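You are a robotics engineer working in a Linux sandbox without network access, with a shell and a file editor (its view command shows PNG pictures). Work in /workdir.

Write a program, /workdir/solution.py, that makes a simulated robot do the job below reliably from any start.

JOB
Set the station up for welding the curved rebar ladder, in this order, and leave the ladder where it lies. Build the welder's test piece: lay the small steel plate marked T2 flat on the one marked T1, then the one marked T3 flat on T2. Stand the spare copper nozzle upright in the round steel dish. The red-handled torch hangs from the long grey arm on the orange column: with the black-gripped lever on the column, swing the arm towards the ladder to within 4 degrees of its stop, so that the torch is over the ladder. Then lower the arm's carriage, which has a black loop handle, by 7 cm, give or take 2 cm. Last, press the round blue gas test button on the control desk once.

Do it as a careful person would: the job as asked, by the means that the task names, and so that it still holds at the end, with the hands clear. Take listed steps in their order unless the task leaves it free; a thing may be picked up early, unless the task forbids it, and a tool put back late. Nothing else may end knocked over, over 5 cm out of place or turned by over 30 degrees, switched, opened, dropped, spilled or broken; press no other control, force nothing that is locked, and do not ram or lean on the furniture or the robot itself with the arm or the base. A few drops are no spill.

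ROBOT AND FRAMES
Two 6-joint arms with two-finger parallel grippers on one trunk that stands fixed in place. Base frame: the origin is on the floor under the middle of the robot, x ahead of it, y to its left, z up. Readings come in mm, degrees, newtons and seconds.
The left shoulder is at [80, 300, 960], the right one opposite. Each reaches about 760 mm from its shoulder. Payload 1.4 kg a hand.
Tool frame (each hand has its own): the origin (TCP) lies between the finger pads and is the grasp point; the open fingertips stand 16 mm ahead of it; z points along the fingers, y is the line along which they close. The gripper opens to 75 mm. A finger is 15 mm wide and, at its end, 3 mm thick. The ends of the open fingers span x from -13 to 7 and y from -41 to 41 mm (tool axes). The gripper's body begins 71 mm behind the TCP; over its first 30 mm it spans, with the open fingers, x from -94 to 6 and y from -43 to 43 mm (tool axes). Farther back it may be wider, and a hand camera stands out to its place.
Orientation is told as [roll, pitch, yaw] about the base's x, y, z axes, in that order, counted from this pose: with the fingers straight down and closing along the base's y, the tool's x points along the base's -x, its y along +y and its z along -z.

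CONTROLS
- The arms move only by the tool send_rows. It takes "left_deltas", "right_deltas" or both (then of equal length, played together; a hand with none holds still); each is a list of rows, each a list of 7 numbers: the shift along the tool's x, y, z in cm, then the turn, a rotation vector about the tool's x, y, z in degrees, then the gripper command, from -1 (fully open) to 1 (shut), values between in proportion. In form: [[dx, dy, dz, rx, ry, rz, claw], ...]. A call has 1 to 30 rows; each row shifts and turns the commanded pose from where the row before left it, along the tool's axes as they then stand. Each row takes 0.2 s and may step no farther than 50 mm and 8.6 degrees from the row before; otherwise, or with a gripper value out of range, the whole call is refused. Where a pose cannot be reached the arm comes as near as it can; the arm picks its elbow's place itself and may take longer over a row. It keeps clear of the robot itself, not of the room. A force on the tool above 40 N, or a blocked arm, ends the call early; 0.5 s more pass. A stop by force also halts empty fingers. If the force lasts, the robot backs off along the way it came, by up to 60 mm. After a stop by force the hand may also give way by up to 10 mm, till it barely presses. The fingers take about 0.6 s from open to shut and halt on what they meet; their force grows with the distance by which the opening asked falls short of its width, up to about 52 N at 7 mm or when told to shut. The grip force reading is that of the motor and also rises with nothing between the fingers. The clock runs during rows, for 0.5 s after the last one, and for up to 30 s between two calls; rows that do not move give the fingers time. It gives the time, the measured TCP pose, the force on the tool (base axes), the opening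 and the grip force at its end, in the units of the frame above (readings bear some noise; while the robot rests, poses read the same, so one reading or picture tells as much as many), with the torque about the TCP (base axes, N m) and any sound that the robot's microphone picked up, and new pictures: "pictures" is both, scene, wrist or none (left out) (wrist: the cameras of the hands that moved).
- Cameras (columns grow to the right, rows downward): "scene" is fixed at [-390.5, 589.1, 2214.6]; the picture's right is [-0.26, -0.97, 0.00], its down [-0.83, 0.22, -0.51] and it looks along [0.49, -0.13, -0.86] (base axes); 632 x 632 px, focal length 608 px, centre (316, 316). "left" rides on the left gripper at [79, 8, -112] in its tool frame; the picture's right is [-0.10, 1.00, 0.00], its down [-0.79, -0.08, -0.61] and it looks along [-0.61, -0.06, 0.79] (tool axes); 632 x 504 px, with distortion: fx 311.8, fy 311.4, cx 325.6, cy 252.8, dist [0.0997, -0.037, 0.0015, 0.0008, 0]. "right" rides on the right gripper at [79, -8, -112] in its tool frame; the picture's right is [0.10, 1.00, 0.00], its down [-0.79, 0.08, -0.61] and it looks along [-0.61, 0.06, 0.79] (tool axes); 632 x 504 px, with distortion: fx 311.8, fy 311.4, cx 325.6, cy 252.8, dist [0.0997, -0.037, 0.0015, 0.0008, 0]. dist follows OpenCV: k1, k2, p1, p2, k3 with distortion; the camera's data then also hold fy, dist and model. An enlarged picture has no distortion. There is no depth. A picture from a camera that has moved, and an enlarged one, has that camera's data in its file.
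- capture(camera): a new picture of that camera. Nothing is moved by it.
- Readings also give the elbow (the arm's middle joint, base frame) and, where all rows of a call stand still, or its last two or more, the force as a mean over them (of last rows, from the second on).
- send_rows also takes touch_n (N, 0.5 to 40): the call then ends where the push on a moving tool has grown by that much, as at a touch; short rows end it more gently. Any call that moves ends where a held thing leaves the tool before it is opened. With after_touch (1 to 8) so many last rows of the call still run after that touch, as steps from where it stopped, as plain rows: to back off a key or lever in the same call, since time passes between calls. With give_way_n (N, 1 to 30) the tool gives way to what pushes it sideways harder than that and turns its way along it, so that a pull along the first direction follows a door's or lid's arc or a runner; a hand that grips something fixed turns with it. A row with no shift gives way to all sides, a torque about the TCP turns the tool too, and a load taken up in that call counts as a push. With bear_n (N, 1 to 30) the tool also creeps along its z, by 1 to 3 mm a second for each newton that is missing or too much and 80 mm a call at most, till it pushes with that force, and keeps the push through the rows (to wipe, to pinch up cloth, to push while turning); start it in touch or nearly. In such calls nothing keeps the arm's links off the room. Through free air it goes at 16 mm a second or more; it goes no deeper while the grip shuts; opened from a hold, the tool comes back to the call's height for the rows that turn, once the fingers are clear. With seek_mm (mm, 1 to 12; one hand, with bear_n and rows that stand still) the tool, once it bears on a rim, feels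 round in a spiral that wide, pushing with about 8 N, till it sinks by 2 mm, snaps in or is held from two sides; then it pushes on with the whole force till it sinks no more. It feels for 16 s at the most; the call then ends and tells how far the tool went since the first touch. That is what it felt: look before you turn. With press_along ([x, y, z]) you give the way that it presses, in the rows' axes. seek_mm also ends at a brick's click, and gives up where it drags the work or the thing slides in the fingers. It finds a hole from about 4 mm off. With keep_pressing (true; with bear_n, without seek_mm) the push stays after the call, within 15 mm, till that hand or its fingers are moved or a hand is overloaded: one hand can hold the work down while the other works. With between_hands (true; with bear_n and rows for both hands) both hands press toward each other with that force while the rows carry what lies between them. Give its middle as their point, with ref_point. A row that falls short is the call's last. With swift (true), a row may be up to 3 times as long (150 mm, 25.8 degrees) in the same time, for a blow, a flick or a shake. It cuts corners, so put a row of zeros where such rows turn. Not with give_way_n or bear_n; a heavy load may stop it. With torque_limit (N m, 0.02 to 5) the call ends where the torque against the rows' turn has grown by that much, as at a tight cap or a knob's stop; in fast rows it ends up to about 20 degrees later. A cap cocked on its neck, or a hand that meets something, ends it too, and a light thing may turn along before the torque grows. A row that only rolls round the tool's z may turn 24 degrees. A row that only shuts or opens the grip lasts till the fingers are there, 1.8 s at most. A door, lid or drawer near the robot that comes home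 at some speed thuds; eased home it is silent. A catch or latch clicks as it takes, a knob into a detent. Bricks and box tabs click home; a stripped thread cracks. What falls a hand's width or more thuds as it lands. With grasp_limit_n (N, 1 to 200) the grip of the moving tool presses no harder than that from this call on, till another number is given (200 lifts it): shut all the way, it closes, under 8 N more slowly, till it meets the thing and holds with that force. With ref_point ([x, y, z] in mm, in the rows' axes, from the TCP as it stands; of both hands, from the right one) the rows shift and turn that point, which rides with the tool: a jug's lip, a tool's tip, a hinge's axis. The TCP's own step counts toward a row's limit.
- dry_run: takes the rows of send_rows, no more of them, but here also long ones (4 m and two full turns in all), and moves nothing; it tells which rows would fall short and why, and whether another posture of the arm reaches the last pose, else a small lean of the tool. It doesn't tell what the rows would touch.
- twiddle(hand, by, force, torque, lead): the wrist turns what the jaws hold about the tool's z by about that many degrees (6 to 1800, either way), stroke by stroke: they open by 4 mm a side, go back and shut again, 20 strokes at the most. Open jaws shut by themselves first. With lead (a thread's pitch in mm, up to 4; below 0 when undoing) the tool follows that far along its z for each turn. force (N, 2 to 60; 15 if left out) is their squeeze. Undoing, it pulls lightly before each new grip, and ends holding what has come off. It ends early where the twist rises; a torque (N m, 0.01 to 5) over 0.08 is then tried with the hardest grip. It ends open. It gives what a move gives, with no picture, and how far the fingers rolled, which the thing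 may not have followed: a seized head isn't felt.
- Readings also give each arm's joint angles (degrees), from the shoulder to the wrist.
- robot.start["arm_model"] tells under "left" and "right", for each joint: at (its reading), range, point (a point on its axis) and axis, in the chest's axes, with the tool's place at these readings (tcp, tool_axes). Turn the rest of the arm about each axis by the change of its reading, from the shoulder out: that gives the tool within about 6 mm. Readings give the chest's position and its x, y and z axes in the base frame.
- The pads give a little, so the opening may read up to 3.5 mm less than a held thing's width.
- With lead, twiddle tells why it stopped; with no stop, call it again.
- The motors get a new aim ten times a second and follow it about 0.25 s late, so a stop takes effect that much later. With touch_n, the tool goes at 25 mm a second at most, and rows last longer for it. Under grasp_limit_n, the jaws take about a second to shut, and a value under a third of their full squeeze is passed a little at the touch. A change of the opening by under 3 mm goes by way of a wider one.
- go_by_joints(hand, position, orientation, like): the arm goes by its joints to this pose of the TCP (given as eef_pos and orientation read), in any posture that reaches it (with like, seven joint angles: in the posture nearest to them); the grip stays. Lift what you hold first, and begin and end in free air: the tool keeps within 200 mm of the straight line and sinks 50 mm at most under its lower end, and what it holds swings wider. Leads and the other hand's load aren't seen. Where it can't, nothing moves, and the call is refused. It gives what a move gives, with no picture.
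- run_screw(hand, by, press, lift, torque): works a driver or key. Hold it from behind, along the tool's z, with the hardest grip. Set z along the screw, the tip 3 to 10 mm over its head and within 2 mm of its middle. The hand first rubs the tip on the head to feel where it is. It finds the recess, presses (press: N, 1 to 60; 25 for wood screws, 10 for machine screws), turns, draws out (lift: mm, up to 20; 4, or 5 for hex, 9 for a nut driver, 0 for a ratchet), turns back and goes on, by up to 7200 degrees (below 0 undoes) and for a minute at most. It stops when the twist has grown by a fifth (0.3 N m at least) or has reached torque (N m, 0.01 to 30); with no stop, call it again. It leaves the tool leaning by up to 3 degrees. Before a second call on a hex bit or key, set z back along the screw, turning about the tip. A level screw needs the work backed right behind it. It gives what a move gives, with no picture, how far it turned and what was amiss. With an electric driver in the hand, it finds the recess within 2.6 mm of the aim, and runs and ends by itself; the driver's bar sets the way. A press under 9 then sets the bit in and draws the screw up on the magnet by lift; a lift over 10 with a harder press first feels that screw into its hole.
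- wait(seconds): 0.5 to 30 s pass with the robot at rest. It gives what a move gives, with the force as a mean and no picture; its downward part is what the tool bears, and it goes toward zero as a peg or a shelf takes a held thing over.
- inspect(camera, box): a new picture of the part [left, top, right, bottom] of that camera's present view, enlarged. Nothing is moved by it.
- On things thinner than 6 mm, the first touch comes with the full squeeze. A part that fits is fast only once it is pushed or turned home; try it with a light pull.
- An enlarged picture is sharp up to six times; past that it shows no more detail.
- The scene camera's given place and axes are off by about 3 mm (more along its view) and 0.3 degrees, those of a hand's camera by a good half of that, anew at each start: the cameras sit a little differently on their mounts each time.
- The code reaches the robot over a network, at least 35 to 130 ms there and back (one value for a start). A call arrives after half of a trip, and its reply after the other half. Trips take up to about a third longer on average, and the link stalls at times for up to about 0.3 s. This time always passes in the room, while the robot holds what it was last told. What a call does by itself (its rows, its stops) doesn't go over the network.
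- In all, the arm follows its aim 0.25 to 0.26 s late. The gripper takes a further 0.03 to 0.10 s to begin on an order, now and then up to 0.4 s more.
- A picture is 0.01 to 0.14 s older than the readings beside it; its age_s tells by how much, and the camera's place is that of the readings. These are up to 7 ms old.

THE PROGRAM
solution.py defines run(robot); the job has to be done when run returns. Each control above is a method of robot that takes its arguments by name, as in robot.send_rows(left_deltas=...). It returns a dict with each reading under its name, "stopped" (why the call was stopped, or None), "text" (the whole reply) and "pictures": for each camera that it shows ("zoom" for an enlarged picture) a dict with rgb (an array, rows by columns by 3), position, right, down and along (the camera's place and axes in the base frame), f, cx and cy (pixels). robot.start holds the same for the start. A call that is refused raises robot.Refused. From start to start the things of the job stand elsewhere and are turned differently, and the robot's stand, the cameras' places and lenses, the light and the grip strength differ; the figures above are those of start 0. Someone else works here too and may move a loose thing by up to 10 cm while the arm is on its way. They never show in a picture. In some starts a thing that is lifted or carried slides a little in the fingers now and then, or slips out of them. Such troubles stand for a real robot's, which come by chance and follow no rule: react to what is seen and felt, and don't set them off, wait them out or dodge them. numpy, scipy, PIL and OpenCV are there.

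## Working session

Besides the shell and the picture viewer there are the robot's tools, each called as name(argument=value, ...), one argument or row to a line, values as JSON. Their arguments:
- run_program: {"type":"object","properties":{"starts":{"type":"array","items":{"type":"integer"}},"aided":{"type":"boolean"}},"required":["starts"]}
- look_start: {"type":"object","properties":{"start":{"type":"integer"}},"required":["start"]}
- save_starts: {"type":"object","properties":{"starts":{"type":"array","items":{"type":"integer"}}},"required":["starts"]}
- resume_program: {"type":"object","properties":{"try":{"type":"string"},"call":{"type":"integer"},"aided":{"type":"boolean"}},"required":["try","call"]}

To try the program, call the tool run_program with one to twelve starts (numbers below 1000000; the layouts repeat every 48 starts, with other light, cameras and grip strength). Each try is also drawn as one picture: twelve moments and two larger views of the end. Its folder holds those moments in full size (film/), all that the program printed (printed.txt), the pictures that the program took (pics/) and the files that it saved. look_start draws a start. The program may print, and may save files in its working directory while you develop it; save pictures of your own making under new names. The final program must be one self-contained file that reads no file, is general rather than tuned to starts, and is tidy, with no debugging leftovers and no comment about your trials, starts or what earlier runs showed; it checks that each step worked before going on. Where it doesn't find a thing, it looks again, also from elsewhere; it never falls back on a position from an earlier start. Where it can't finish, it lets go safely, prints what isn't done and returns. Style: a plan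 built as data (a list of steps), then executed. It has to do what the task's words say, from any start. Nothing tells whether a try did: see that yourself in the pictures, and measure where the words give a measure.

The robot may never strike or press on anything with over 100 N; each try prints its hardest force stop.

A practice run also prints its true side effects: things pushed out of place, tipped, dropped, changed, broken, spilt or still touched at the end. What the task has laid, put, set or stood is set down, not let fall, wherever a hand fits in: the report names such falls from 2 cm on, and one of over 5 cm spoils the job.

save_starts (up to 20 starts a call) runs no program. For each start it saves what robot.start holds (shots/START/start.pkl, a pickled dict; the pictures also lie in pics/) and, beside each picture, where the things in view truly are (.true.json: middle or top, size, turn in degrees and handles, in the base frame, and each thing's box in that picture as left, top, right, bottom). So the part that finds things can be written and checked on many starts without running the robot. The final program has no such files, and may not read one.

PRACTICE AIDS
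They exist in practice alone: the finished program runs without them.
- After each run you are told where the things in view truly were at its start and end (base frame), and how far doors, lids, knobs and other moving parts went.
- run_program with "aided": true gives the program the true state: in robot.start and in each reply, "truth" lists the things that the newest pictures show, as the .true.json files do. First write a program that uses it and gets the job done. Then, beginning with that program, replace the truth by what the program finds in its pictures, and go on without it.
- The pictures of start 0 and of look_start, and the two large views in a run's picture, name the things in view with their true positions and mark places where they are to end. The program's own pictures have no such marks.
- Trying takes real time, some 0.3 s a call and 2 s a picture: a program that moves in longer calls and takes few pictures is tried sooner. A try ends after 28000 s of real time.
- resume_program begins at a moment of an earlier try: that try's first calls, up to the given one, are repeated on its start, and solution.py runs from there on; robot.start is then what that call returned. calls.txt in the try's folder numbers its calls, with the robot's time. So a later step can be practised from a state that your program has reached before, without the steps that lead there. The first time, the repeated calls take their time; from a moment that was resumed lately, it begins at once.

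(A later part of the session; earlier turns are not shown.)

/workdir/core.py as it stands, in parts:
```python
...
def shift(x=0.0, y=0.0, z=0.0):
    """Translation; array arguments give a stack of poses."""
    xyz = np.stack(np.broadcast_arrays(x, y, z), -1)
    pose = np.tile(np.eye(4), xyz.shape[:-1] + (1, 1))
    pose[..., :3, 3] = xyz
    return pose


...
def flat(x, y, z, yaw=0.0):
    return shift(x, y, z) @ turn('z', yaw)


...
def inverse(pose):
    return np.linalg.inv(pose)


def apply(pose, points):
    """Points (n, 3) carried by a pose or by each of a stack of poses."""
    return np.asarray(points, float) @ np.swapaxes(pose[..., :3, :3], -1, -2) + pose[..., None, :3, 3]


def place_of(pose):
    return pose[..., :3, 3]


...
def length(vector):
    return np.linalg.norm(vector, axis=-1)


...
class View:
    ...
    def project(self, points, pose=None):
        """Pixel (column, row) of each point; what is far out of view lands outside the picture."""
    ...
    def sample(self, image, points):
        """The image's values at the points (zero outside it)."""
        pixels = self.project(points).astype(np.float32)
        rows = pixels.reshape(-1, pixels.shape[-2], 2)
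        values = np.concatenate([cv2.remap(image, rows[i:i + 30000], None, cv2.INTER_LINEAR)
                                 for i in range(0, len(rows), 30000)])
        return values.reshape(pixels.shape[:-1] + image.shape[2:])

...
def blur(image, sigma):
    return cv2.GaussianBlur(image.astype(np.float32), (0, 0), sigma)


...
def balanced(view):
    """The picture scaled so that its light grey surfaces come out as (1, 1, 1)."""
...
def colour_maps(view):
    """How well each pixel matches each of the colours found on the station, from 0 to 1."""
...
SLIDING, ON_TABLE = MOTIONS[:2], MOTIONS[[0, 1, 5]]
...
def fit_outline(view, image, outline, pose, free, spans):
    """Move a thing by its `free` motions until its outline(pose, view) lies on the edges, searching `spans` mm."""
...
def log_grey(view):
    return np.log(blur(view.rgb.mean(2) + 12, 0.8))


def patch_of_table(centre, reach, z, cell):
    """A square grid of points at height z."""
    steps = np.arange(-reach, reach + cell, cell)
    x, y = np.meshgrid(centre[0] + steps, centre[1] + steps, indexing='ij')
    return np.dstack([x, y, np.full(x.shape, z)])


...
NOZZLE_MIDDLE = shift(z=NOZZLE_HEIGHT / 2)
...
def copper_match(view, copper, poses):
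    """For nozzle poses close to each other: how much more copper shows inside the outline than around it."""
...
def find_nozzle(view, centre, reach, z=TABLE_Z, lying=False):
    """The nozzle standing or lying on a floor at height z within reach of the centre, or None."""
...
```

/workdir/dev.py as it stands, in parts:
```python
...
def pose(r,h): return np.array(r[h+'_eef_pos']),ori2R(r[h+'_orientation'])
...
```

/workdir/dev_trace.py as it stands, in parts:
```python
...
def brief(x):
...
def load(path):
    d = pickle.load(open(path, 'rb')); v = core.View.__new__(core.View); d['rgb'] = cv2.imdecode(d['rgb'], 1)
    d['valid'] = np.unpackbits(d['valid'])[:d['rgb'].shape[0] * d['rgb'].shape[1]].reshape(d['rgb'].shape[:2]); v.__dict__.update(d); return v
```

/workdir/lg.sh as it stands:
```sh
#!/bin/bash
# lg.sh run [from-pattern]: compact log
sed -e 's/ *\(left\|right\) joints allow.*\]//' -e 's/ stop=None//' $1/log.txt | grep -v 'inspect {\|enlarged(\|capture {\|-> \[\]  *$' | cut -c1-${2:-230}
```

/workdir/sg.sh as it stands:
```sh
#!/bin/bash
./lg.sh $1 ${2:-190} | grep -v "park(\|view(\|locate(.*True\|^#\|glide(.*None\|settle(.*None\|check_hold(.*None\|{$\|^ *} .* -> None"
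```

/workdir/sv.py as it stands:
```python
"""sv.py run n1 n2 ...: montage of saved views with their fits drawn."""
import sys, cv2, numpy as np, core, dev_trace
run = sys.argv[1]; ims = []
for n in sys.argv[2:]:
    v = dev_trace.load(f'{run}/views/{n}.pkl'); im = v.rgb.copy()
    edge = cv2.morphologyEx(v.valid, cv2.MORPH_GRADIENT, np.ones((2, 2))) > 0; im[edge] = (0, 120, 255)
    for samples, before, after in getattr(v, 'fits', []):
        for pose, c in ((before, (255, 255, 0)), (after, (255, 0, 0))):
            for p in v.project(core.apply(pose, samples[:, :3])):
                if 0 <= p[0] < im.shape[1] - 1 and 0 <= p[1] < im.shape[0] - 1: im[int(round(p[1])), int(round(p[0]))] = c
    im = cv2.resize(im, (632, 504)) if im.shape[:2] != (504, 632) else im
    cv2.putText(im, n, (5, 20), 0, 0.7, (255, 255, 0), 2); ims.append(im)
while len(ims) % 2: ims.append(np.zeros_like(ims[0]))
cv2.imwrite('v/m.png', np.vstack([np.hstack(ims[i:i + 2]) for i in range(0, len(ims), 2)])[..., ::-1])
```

View /workdir/v/m1.png

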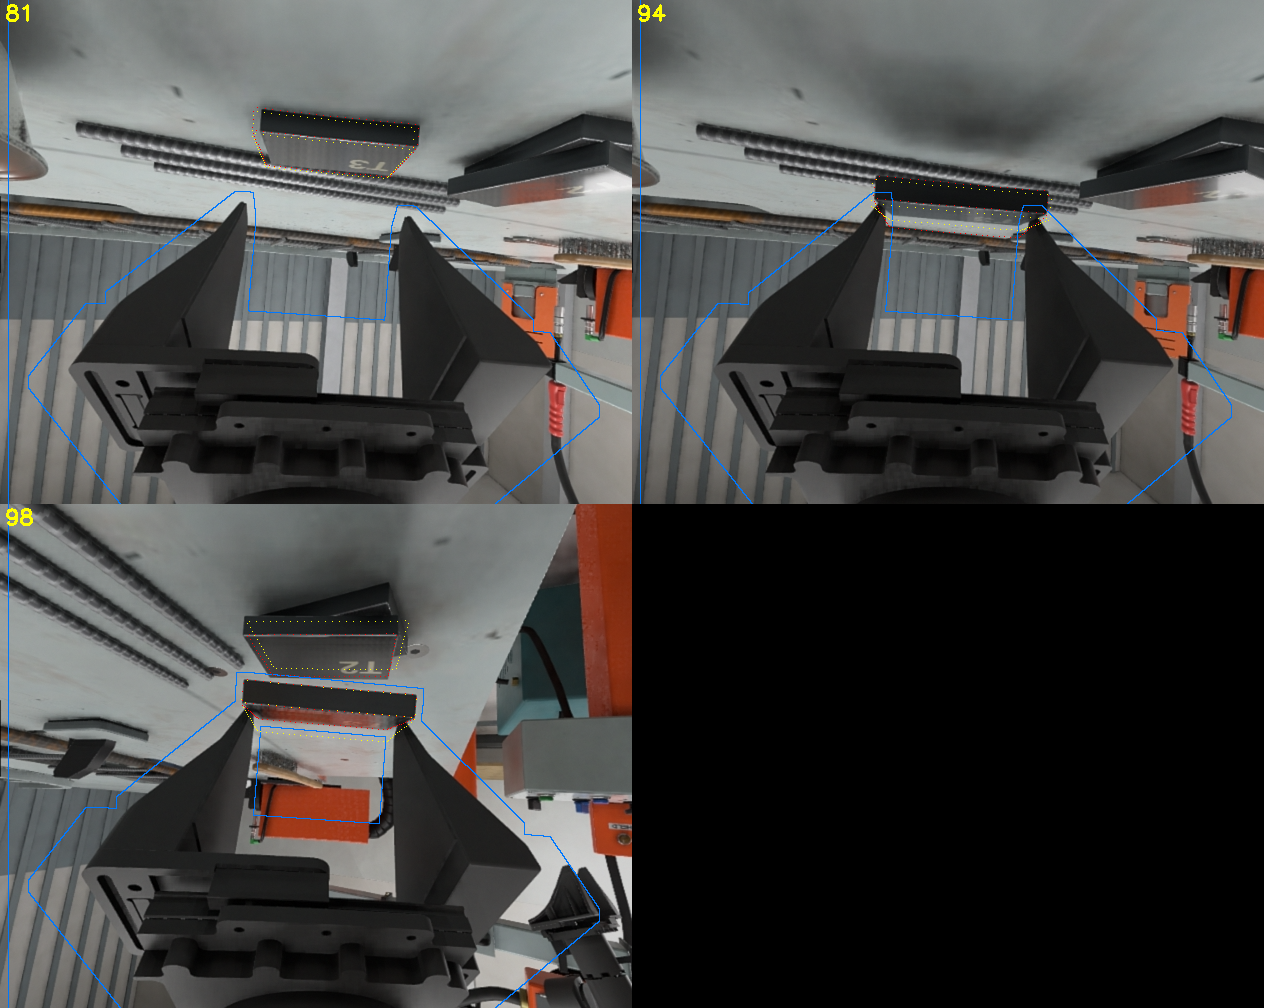

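View /workdir/v/m2.png

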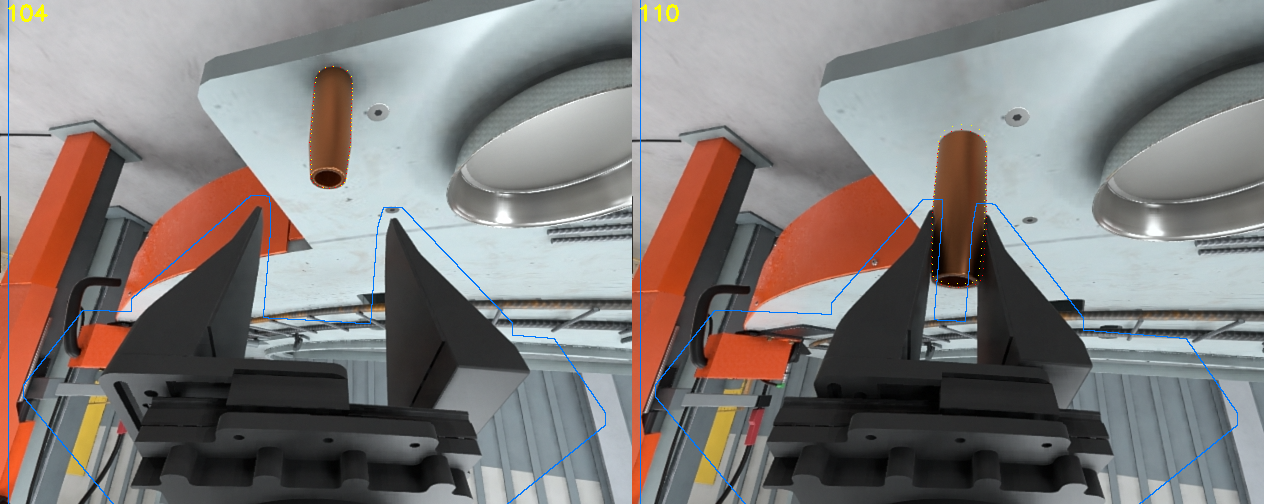

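```bash
cd /workdir; ./sg.sh runs/022_start1 200 | head -62 | grep -v "^ *$"; echo ......; ./sg.sh runs/022_start1 200 | sed -n '/^put_on( T3 T2 ) RAISED.*stopped/,$p' | head -12
```

```text
 take_note( [T1 T2 T3 nozzle dish] [view5 [614.0,-478.2,900.0] 150] [view6 [616.2,-248.2,900.0] 150] [view7 [618.3,-18.2,900.0] 150] [view8 [620.4,211.8,900.0] 150] [view9 [622.5,441.8,900.0] 150] [vi
} survey -> [T1 T2 dish T3 nozzle]  [5s]
 plan_move( T2 T1 ) -> Move(9 left open=66.0 lean=51 at=[4.0, 0.0, 2.0] spot=None)  [2s]
  take_note( [T1] [view19 [576.3,-64.0,900.0] 150] ) -> [T1] T1<576.0 -64.0 900.0 y5 t0.0> 
 } find -> left  
  take_note( [T2] [view21 [659.6,76.4,900.0] 150] ) -> [T2] T2<659.8 76.3 900.0 y4 t0.0> 
 } find -> left  
 plan_move( T2 T1 ) -> Move(8 left open=66.0 lean=51 at=[4.0, 0.0, 2.0] spot=None)  [2s]
   fit view25 <659.8 76.3 900.0 y4 t0.0> -> Fit(<659.9 76.3 900.0 y5 t0.0> sup=0.79 shown=1.00) moved [0.1,-0.0,0.0,0.0,0.0,0.3]
    fit view42 <653.1 77.0 928.3 y4 t0.7> -> Fit(<654.9 77.1 930.8 y4 t2.7> sup=0.87 shown=0.45) moved [1.7,0.0,2.5,-0.0,-3.2,-0.0]
  best_goal( arr(180, 4, 4) arr(180,) ) -> <576.0 -64.0 910.0 y-5 t0.0>  
     fit view46 <570.6 -62.9 940.2 y-4 t0.3> -> Fit(<572.6 -63.0 942.9 y-4 t3.6> sup=0.98 shown=0.45) moved [1.9,0.0,2.7,0.0,-3.4,0.0]
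  } carry -> view46  
   fit view46 <576.0 -64.0 900.0 y5 t0.0> -> Fit(<576.2 -63.8 900.0 y6 t0.0> sup=0.71 shown=1.00) moved [0.2,0.2,0.0,0.0,0.0,1.0]
  best_goal( arr(180, 4, 4) arr(180,) ) -> <576.2 -63.8 910.0 y-14 t0.0>  
  take_note( [T2] [view60 [576.2,-63.8,910.0] 150] ) -> [T2] T2<578.2 -66.7 910.0 y168 t0.0> 
 } find -> left  
 plan_move( T3 T2 ) -> Move(29 right open=75.0 lean=28 at=[0.0, 15.0, 2.0] spot=None)  [8s]
  take_note( [T2] [view63 [578.2,-66.7,910.0] 150] ) -> [T2] T2<577.7 -67.3 910.0 y167 t0.0> 
 } find -> right  
  take_note( [T3] [view65 [546.7,-202.0,900.0] 150] ) -> [T3] T3<547.4 -201.4 900.0 y109 t0.0> 
 } find -> right  
 plan_move( T3 T2 ) -> Move(33 right open=75.0 lean=28 at=[0.0, 15.0, 2.0] spot=None)  [8s]
   fit view69 <547.4 -201.4 900.0 y109 t0.0> -> Fit(<552.5 -205.9 900.0 y103 t0.0> sup=0.16 shown=0.98) moved [-6.0,-3.3,0.0,0.0,0.0,-6.3]
 pick( T3 Move(33 right open=75.0 lean=28 at=[0.0, 15.0, 2.0] spot=None) ) RAISED Trouble('T3 is no longer where it was')
put_on( T3 T2 ) RAISED Trouble('T3 is no longer where it was')
  take_note( [T3] [view74 [547.4,-201.4,900.0] 150] ) -> [T3] T3<604.5 -165.3 900.0 y104 t0.0> 
 } find -> right  
 plan_move( T3 T2 ) -> Move(12 right open=75.0 lean=51 at=[-0.0, -4.0, 2.0] spot=None)  [2s]
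  take_note( [T2] [view76 [577.7,-67.3,910.0] 150] ) -> [T2] T2<577.8 -67.3 910.0 y167 t0.0> 
 } find -> right  
  take_note( [T3] [view78 [604.5,-165.3,900.0] 150] ) -> [T3] T3<604.5 -165.6 900.0 y103 t0.0> 
 } find -> right  
 plan_move( T3 T2 ) -> Move(12 right open=75.0 lean=51 at=[-0.0, -4.0, 2.0] spot=None)  [2s]
   locate( right view81 ) -> False  
   locate( right view81 ) -> False  
   fit view81 <604.5 -165.6 900.0 y103 t0.0> -> Fit(<601.0 -165.6 900.0 y103 t0.0> sup=0.73 shown=1.00) moved [0.8,3.4,0.0,0.0,0.0,0.1]
    fit view94 <596.1 -167.8 930.7 y103 t0.0> -> Fit(<600.3 -166.8 931.4 y103 t8.4> sup=0.79 shown=0.65) moved [0.0,-4.3,0.7,-8.4,0.0,-0.0]
  best_goal( arr(180, 4, 4) arr(180,) ) -> <577.8 -67.3 920.0 y157 t0.0>  
    locate( right view98 ) -> False  
    locate( right view98 ) -> False  
     fit view98 <576.1 -70.5 950.9 y157 t0.1> -> Fit(<575.9 -70.9 947.3 y157 t8.9> sup=1.00 shown=0.65) moved [0.0,0.4,-3.6,8.8,-0.0,-0.0]
  } carry -> view98  
   fit view98 <577.8 -67.3 910.0 y167 t0.0> -> Fit(<583.3 -58.6 910.0 y168 t0.0> sup=0.53 shown=0.92) moved [-3.5,-9.7,0.0,0.0,0.0,0.6]
  best_goal( arr(180, 4, 4) arr(180,) ) -> <583.3 -58.6 920.0 y168 t0.0>  
   settle(right 1.50 ) RAISED Trouble('the right arm was stopped: stopped in row 1 (right hand): the held thing left the tool; the commanded pose is now the measured one')
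  set_down( <583.3 -58.6 920.0 y168 t0.0> ) RAISED Trouble('the right arm was stopped: stopped in row 1 (right hand): the held thing left the tool; the commanded pose is now the measured one')
 deliver( T2 ) RAISED Trouble('the right arm was stopped: stopped in row 1 (right hand): the held thing left the tool; the commanded pose is now the measured one')
put_on( T3 T2 ) RAISED Trouble('the right arm was stopped: stopped in row 1 (right hand): the held thing left the tool; the commanded pose is now the measured one')
 plan_move( T3 T2 ) -> None  [2s]
 plan_move( T3 T2 ) -> None  [2s]
put_on( T3 T2 ) RAISED Trouble('T3 is out of reach')
 plan_move( T3 T2 ) -> None  [2s]
 plan_move( T3 T2 ) -> None  [2s]
put_on( T3 T2 ) RAISED Trouble('T3 is out of reach')
 plan_move( T3 T2 ) -> None  [2s]
 plan_move( T3 T2 ) -> None  [2s]
put_on( T3 T2 ) RAISED Trouble('T3 is out of reach')
 plan_move( T3 T2 ) -> None  [2s]
 plan_move( T3 T2 ) -> None  [2s]
put_on( T3 T2 ) RAISED Trouble('T3 is out of reach')
 plan_move( T3 T2 ) -> None  [2s]
......
put_on( T3 T2 ) RAISED Trouble('the right arm was stopped: stopped in row 1 (right hand): the held thing left the tool; the commanded pose is now the measured one')
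 plan_move( T3 T2 ) -> None  [2s]
 plan_move( T3 T2 ) -> None  [2s]
put_on( T3 T2 ) RAISED Trouble('T3 is out of reach')
 plan_move( T3 T2 ) -> None  [2s]
 plan_move( T3 T2 ) -> None  [2s]
put_on( T3 T2 ) RAISED Trouble('T3 is out of reach')
 plan_move( T3 T2 ) -> None  [2s]
 plan_move( T3 T2 ) -> None  [2s]
put_on( T3 T2 ) RAISED Trouble('T3 is out of reach')
 plan_move( T3 T2 ) -> None  [2s]
 plan_move( T3 T2 ) -> None  [2s]
```

```bash
cd /workdir; ./lg.sh runs/022_start6 170 | sed -n '/^put_on( nozzle/,/^swing/p' | grep -v "park(\|^#\|locate(.*True\|glide(\|settle(\|  view(" | head -70; echo; ./sg.sh runs/022_start7 170 | grep -B12 -A14 "cannot be set down" | head -60
```

```text
put_on( nozzle dish ) {
 plan_move( nozzle dish ) -> Move(8 right open=60 lean=60 at=[6.0, -1.0, 38.0] spot=None)  
 find( dish right ) {
  take_note( [dish] [view114 [588.9,-223.7,900.0] 150] ) -> [dish] dish<588.8 -223.3 900.0 y0 t0.0> 
 } find -> right  
 find( nozzle right ) {
  survey( [nozzle] ) {
   take_note( [nozzle] [view120 [434.9,-386.6,900.0] 150] [view121 [434.7,-156.6,900.0] 150] [view122 [434.5,73.4,900.0] 150] [view123 [434.3,303.4,900.0] 150] [view124 [
  } survey -> [nozzle]  
 find( nozzle right ) RAISED Trouble('nozzle is nowhere to be seen')
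put_on( nozzle dish ) RAISED Trouble('nozzle is nowhere to be seen')
recover( ) {
} recover -> None  
put_on( nozzle dish ) {
 find( nozzle ) {
  survey( [nozzle] ) {
   take_note( [nozzle] [view182 [434.9,-386.6,900.0] 150] [view183 [434.7,-156.6,900.0] 150] [view184 [434.5,73.4,900.0] 150] [view185 [434.3,303.4,900.0] 150] [view186 [
  } survey -> [nozzle]  
  take_note( [nozzle] [view219 [684.9,-386.4,900.0] 150] ) -> [nozzle] nozzle<735.4 -424.1 900.0 y0 t0.0> 
 } find -> right  [15s]
 plan_move( nozzle dish ) -> Move(8 right open=60 lean=60 at=[6.0, -1.0, 38.0] spot=None)  
 find( dish right ) {
  take_note( [dish] [view223 [588.8,-223.3,900.0] 150] ) -> [dish] dish<587.1 -225.4 900.0 y0 t0.0> 
 } find -> right  
 find( nozzle right ) {
  take_note( [nozzle] [view227 [735.4,-424.1,900.0] 150] ) -> [nozzle] nozzle<749.8 -416.1 900.0 y0 t0.0> 
 } find -> right  
 plan_move( nozzle dish ) -> Move(9 right open=60 lean=65 at=[8.0, -1.0, 38.0] spot=None)  
 pick( nozzle Move(9 right open=60 lean=65 at=[8.0, -1.0, 38.0] spot=None) ) {
   locate( right view231 ) -> False  
   locate( right view231 ) -> False  
   fit view231 <749.8 -416.1 900.0 y0 t0.0> -> Fit(<780.4 -417.6 900.0 y0 t0.0> sup=0.39 shown=1.00) moved [30.6,-1.5,0.0,0.0,0.0,0.0]
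 pick( nozzle Move(9 right open=60 lean=65 at=[8.0, -1.0, 38.0] spot=None) ) RAISED Trouble('nozzle is no longer where it was')
put_on( nozzle dish ) RAISED Trouble('nozzle is no longer where it was')
recover( ) {
} recover -> None  
put_on( nozzle dish ) {
 find( nozzle ) {
  take_note( [nozzle] [view238 [749.8,-416.1,900.0] 150] ) -> [nozzle] nozzle<735.5 -418.5 900.0 y0 t0.0> 
 } find -> right  
 plan_move( nozzle dish ) -> Move(8 right open=60 lean=60 at=[6.0, -1.0, 38.0] spot=None)  
 find( dish right ) {
  take_note( [dish] [view242 [587.1,-225.4,900.0] 150] ) -> [dish] dish<586.8 -225.6 900.0 y0 t0.0> 
 } find -> right  
 find( nozzle right ) {
  survey( [nozzle] ) {
   take_note( [nozzle] [view248 [434.9,-386.6,900.0] 150] [view249 [434.7,-156.6,900.0] 150] [view250 [434.5,73.4,900.0] 150] [view251 [434.3,303.4,900.0] 150] [view252 [
  } survey -> [nozzle]  
  take_note( [nozzle] [view285 [684.9,-386.4,900.0] 150] ) -> [nozzle] nozzle<733.5 -423.7 900.0 y0 t0.0> 
 } find -> right  [16s]
 plan_move( nozzle dish ) -> Move(8 right open=60 lean=60 at=[6.0, -1.0, 38.0] spot=None)  
 pick( nozzle Move(8 right open=60 lean=60 at=[6.0, -1.0, 38.0] spot=None) ) {
   locate( right view290 ) -> False  
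   locate( right view290 ) -> False  
   fit view290 <733.5 -423.7 900.0 y0 t0.0> -> Fit(<712.3 -421.4 900.0 y0 t0.0> sup=0.69 shown=0.87) moved [-21.2,2.3,0.0,0.0,0.0,0.0]
 pick( nozzle Move(8 right open=60 lean=60 at=[6.0, -1.0, 38.0] spot=None) ) RAISED Trouble('nozzle is no longer where it was')
put_on( nozzle dish ) RAISED Trouble('nozzle is no longer where it was')
recover( ) {
} recover -> None  
put_on( nozzle dish ) {
 find( nozzle ) {
  take_note( [nozzle] [view297 [733.5,-423.7,900.0] 150] ) -> [nozzle] nozzle<761.4 -414.2 900.0 y0 t0.0> 
 } find -> right  
 plan_move( nozzle dish ) -> Move(10 right open=60 lean=65 at=[8.0, -1.0, 38.0] spot=None)  
 find( dish right ) {
  take_note( [dish] [view301 [586.8,-225.6,900.0] 150] ) -> [dish] dish<587.1 -225.5 900.0 y0 t0.0> 
 } find -> right  
 find( nozzle right ) {
  take_note( [nozzle] [view303 [761.4,-414.2,900.0] 150] ) -> [nozzle] nozzle<718.8 -420.8 900.0 y0 t0.0> 
 } find -> right  

   locate( right view164 ) -> False  
   locate( right view166 ) -> False  
   locate( right view166 ) -> False  
   take_note( [nozzle] [view168 [591.7,-427.0,900.0] 150] [view169 [591.1,-197.0,900.0] 150] [view170 [590.4,33.0,900.0] 150] [view171 [589.8,263.0,900.0] 150] [view172 [
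  } survey -> [nozzle]  [8s]
  take_note( [nozzle] [view179 [755.7,-442.5,914.0] 150] ) -> [nozzle] nozzle<760.9 -445.3 914.0 y0 t0.0> 
 } find -> right  [12s]
 plan_move( nozzle dish ) -> Move(11 right open=60 lean=70 at=[9.0, -2.0, 38.0] spot=None)  
   locate( right view183 ) -> False  
   locate( right view183 ) -> False  
   fit view183 <760.9 -445.3 914.0 y0 t0.0> -> Fit(<753.0 -447.6 914.0 y0 t0.0> sup=0.65 shown=1.00) moved [-7.9,-2.3,0.0,0.0,0.0,0.0]
    fit view195 <742.6 -446.0 956.5 y0 t0.0> -> Fit(<732.8 -444.3 955.8 y0 t7.2> sup=0.79 shown=0.55) moved [-9.8,1.7,-0.7,1.2,7.1,0.0]
  best_goal( arr(612, 4, 4) arr(612,) ) RAISED Trouble('nozzle cannot be set down as it is held')
 deliver( dish ) RAISED Trouble('nozzle cannot be set down as it is held')
put_on( nozzle dish ) RAISED Trouble('nozzle cannot be set down as it is held')
  best_goal( arr(720, 4, 4) arr(720,) ) -> <557.7 -407.1 900.0 y0 t0.0>  
    locate( right view199 ) -> False  
    locate( right view199 ) -> False  
     fit view199 <545.8 -405.6 940.4 y0 t0.3> -> Fit(<551.2 -406.5 940.5 y0 t5.6> sup=0.85 shown=0.55) moved [5.3,-0.9,0.1,-1.0,-5.7,-0.0]
  } carry -> view199  
  take_note( [nozzle] [view214 [557.7,-407.1,900.0] 150] ) -> [nozzle] nozzle<562.6 -406.2 900.0 y0 t0.0> 
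 } find -> right  
 plan_move( nozzle dish ) -> Move(8 right open=60 lean=65 at=[8.0, -1.0, 38.0] spot=None)  
  take_note( [dish] [view216 [745.7,-444.6,900.0] 150] ) -> [dish] dish<752.3 -447.1 900.0 y0 t0.0> 
 } find -> right  
  take_note( [nozzle] [view218 [562.6,-406.2,900.0] 150] ) -> [nozzle] nozzle<564.7 -406.5 900.0 y0 t0.0> 
 } find -> right  
 plan_move( nozzle dish ) -> Move(8 right open=60 lean=65 at=[8.0, -1.0, 38.0] spot=None)  
   fit view223 <564.7 -406.5 900.0 y0 t0.0> -> Fit(<564.8 -406.6 900.0 y0 t0.0> sup=0.76 shown=1.00) moved [0.1,-0.1,0.0,0.0,0.0,0.0]
```

```bash
cd /workdir; ls runs/022_start6/views | sort -n | tr '\n' ' ' | cut -c1-600; python3 sv.py runs/022_start6 116 118 227 231 290 303; cp v/m.png v/m1.png; ls runs/022_start7/views | sort -n | tr '\n' ' '| cut -c200-500;  python3 sv.py runs/022_start7 164 166 183 195; cp v/m.png v/m2.png
```

```text
5.pkl 6.pkl 7.pkl 8.pkl 9.pkl 10.pkl 11.pkl 12.pkl 13.pkl 14.pkl 15.pkl 16.pkl 19.pkl 21.pkl 26.pkl 38.pkl 41.pkl 49.pkl 53.pkl 55.pkl 60.pkl 65.pkl 67.pkl 69.pkl 70.pkl 71.pkl 72.pkl 73.pkl 74.pkl 75.pkl 76.pkl 77.pkl 78.pkl 80.pkl 82.pkl 84.pkl 88.pkl 95.pkl 98.pkl 110.pkl 114.pkl 116.pkl 118.pkl 120.pkl 121.pkl 122.pkl 123.pkl 124.pkl 125.pkl 126.pkl 127.pkl 128.pkl 129.pkl 131.pkl 133.pkl 135.pkl 137.pkl 139.pkl 141.pkl 143.pkl 145.pkl 148.pkl 150.pkl 152.pkl 154.pkl 157.pkl 159.pkl 161.pkl 163.pkl 165.pkl 167.pkl 169.pkl 171.pkl 175.pkl 177.pkl 182.pkl 183.pkl 184.pkl 185.pkl 186.pkl 187.
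102.pkl 106.pkl 114.pkl 117.pkl 127.pkl 129.pkl 135.pkl 147.pkl 153.pkl 162.pkl 164.pkl 166.pkl 168.pkl 169.pkl 170.pkl 171.pkl 172.pkl 173.pkl 174.pkl 175.pkl 176.pkl 177.pkl 179.pkl 183.pkl 195.pkl 199.pkl 214.pkl 216.pkl 218.pkl 223.pkl 230.pkl 233.pkl 242.pkl 244.pkl 246.pkl 247.pkl 248.pkl 249.p
```

View /workdir/v/m1.png

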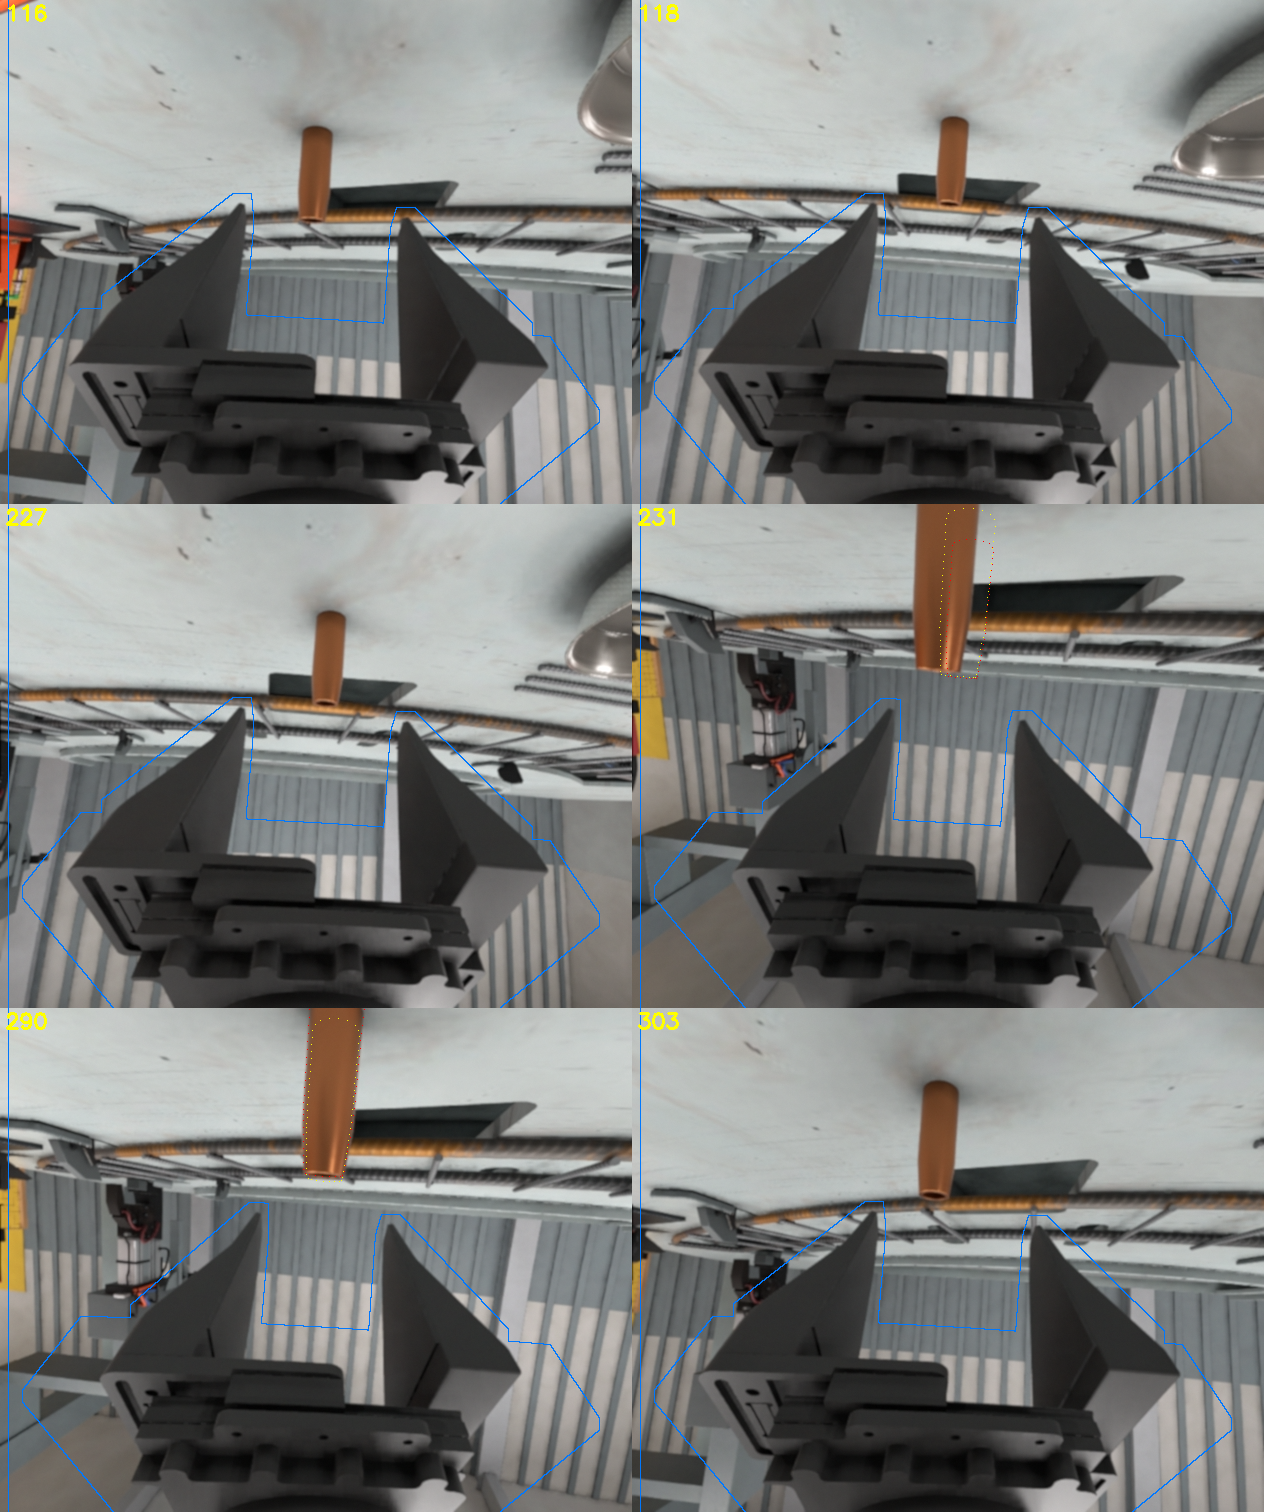

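View /workdir/v/m2.png

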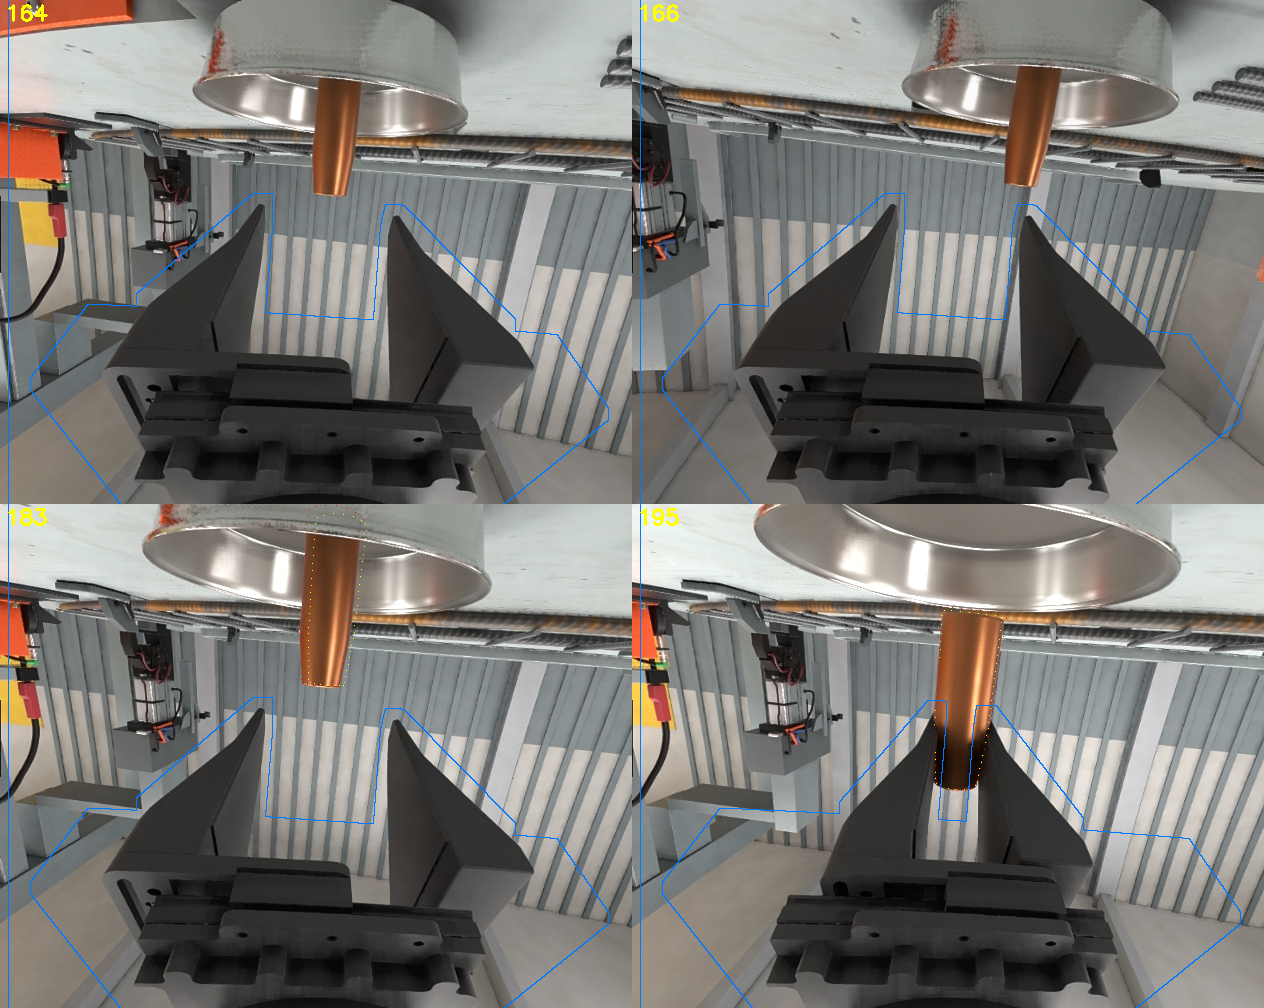

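```bash
cd /workdir; cat > t23.py <<'EOF'
from core import *
import dev_trace
for run, n, c, z in (('022_start6',116,(718,-421),900),('022_start6',118,(718,-421),900),('022_start6',227,(718,-421),900),('022_start6',303,(718,-421),900),('022_start7',164,(755,-445),914),('022_start7',166,(755,-445),914)):
    v = dev_trace.load(f'runs/{run}/views/{n}.pkl')
    cop = colour_maps(v)['copper']; pose = flat(*c, z)
    px = v.project(apply(pose, [(0,0,45)]))[0].astype(int)
    hsv = cv2.cvtColor(balanced(v), cv2.COLOR_RGB2HSV)[px[1]-6:px[1]+6, px[0]-10:px[0]+10].reshape(-1,3)
    s = v.eye - place_of(pose)
    print(n, 'elev %.0f dist %.0f' % (np.degrees(np.arcsin(s[2]/length(s))), length(s)), 'hsv', np.percentile(hsv,[10,50,90],0).round(2).tolist(), 'match', copper_match(v, cop, pose[None]).round(2), dev_trace.brief(fit_outline(v, log_grey(v), nozzle_outline, pose, SLIDING, (4,2,1.2))), dev_trace.brief(find_nozzle(v, place_of(pose), 150, z)))
EOF
python3 t23.py
```

```text
116 elev 28 dist 277 hsv [[20.77, 0.63, 0.61], [21.35, 0.64, 0.66], [22.05, 0.65, 0.71]] match [0.98] Fit(<718.8 -421.0 900.0 y0 t0.0> sup=0.82 shown=1.00) None
118 elev 30 dist 302 hsv [[21.41, 0.62, 0.65], [22.19, 0.63, 0.68], [22.74, 0.64, 0.7]] match [0.95] Fit(<718.7 -421.2 900.0 y0 t0.0> sup=0.77 shown=1.00) None
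227 elev 31 dist 289 hsv [[20.96, 0.62, 0.65], [21.6, 0.63, 0.67], [22.18, 0.64, 0.7]] match [0.93] Fit(<718.6 -421.2 900.0 y0 t0.0> sup=0.73 shown=1.00) Fit(<749.9 -416.1 900.0 y0 t0.0> sup=0.69 shown=1.00)
303 elev 34 dist 249 hsv [[20.99, 0.62, 0.66], [21.57, 0.63, 0.67], [22.08, 0.64, 0.69]] match [0.95] Fit(<718.8 -420.8 900.0 y0 t0.0> sup=0.82 shown=1.00) None
164 elev 17 dist 212 hsv [[21.8, 0.64, 0.52], [22.44, 0.65, 0.59], [23.11, 0.66, 0.8]] match [0.84] Fit(<756.7 -444.6 914.0 y0 t0.0> sup=0.65 shown=1.00) Fit(<858.6 -466.5 914.0 y0 t0.0> sup=0.63 shown=1.00)
166 elev 18 dist 227 hsv [[20.96, 0.64, 0.58], [21.86, 0.66, 0.67], [22.61, 0.67, 0.81]] match [0.88] Fit(<757.5 -446.4 914.0 y0 t0.0> sup=0.61 shown=1.00) Fit(<769.1 -442.7 914.0 y0 t0.0> sup=0.74 shown=1.00)
```

```bash
cd /workdir; cat > t23.py <<'EOF'
from core import *
import dev_trace
for run, n, c, z in (('022_start6',116,(718,-421),900),('022_start6',303,(718,-421),900),('022_start7',164,(755,-445),914)):
    view = dev_trace.load(f'runs/{run}/views/{n}.pkl')
    copper = colour_maps(view)['copper']; centre=np.r_[c,z]; height=z+36.5
    points = patch_of_table(centre, 150, height, 3)
    blobs = blur(view.sample(copper, points), 2.5)
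    peaks = np.argwhere((blobs == ndimage.maximum_filter(blobs, 17)) & (blobs > 0.3))
    for peak in sorted(peaks, key=lambda p: -blobs[tuple(p)])[:4]:
        places = shift(*patch_of_table(points[tuple(peak)], 36, height, 3).reshape(-1, 3).T) @ inverse(NOZZLE_MIDDLE)
        sc = copper_match(view, copper, places)
        print(n, points[tuple(peak)], blobs[tuple(peak)].round(2), place_of(places[sc.argmax()]), sc.max().round(2))
EOF
python3 t23.py
```

```text
116 [ 847.  -442.   936.5] 0.99 [ 811. -436.  900.] 0.55
116 [ 820.  -361.   936.5] 0.48 [ 856. -358.  900.] 0.08
116 [ 817.  -313.   936.5] 0.36 [ 835. -313.  900.] 0.04
303 [ 802.  -436.   936.5] 0.95 [ 766. -430.  900.] 0.77
303 [ 847.  -436.   936.5] 0.76 [ 814. -439.  900.] 0.52
303 [ 844.  -322.   936.5] 0.63 [ 847. -319.  900.] 0.07
164 [ 905.  -466.   950.5] 1.0 [ 899. -475.  914.] 0.53
164 [ 845.  -583.   950.5] 0.5 [ 812. -571.  914.] 0.04
```

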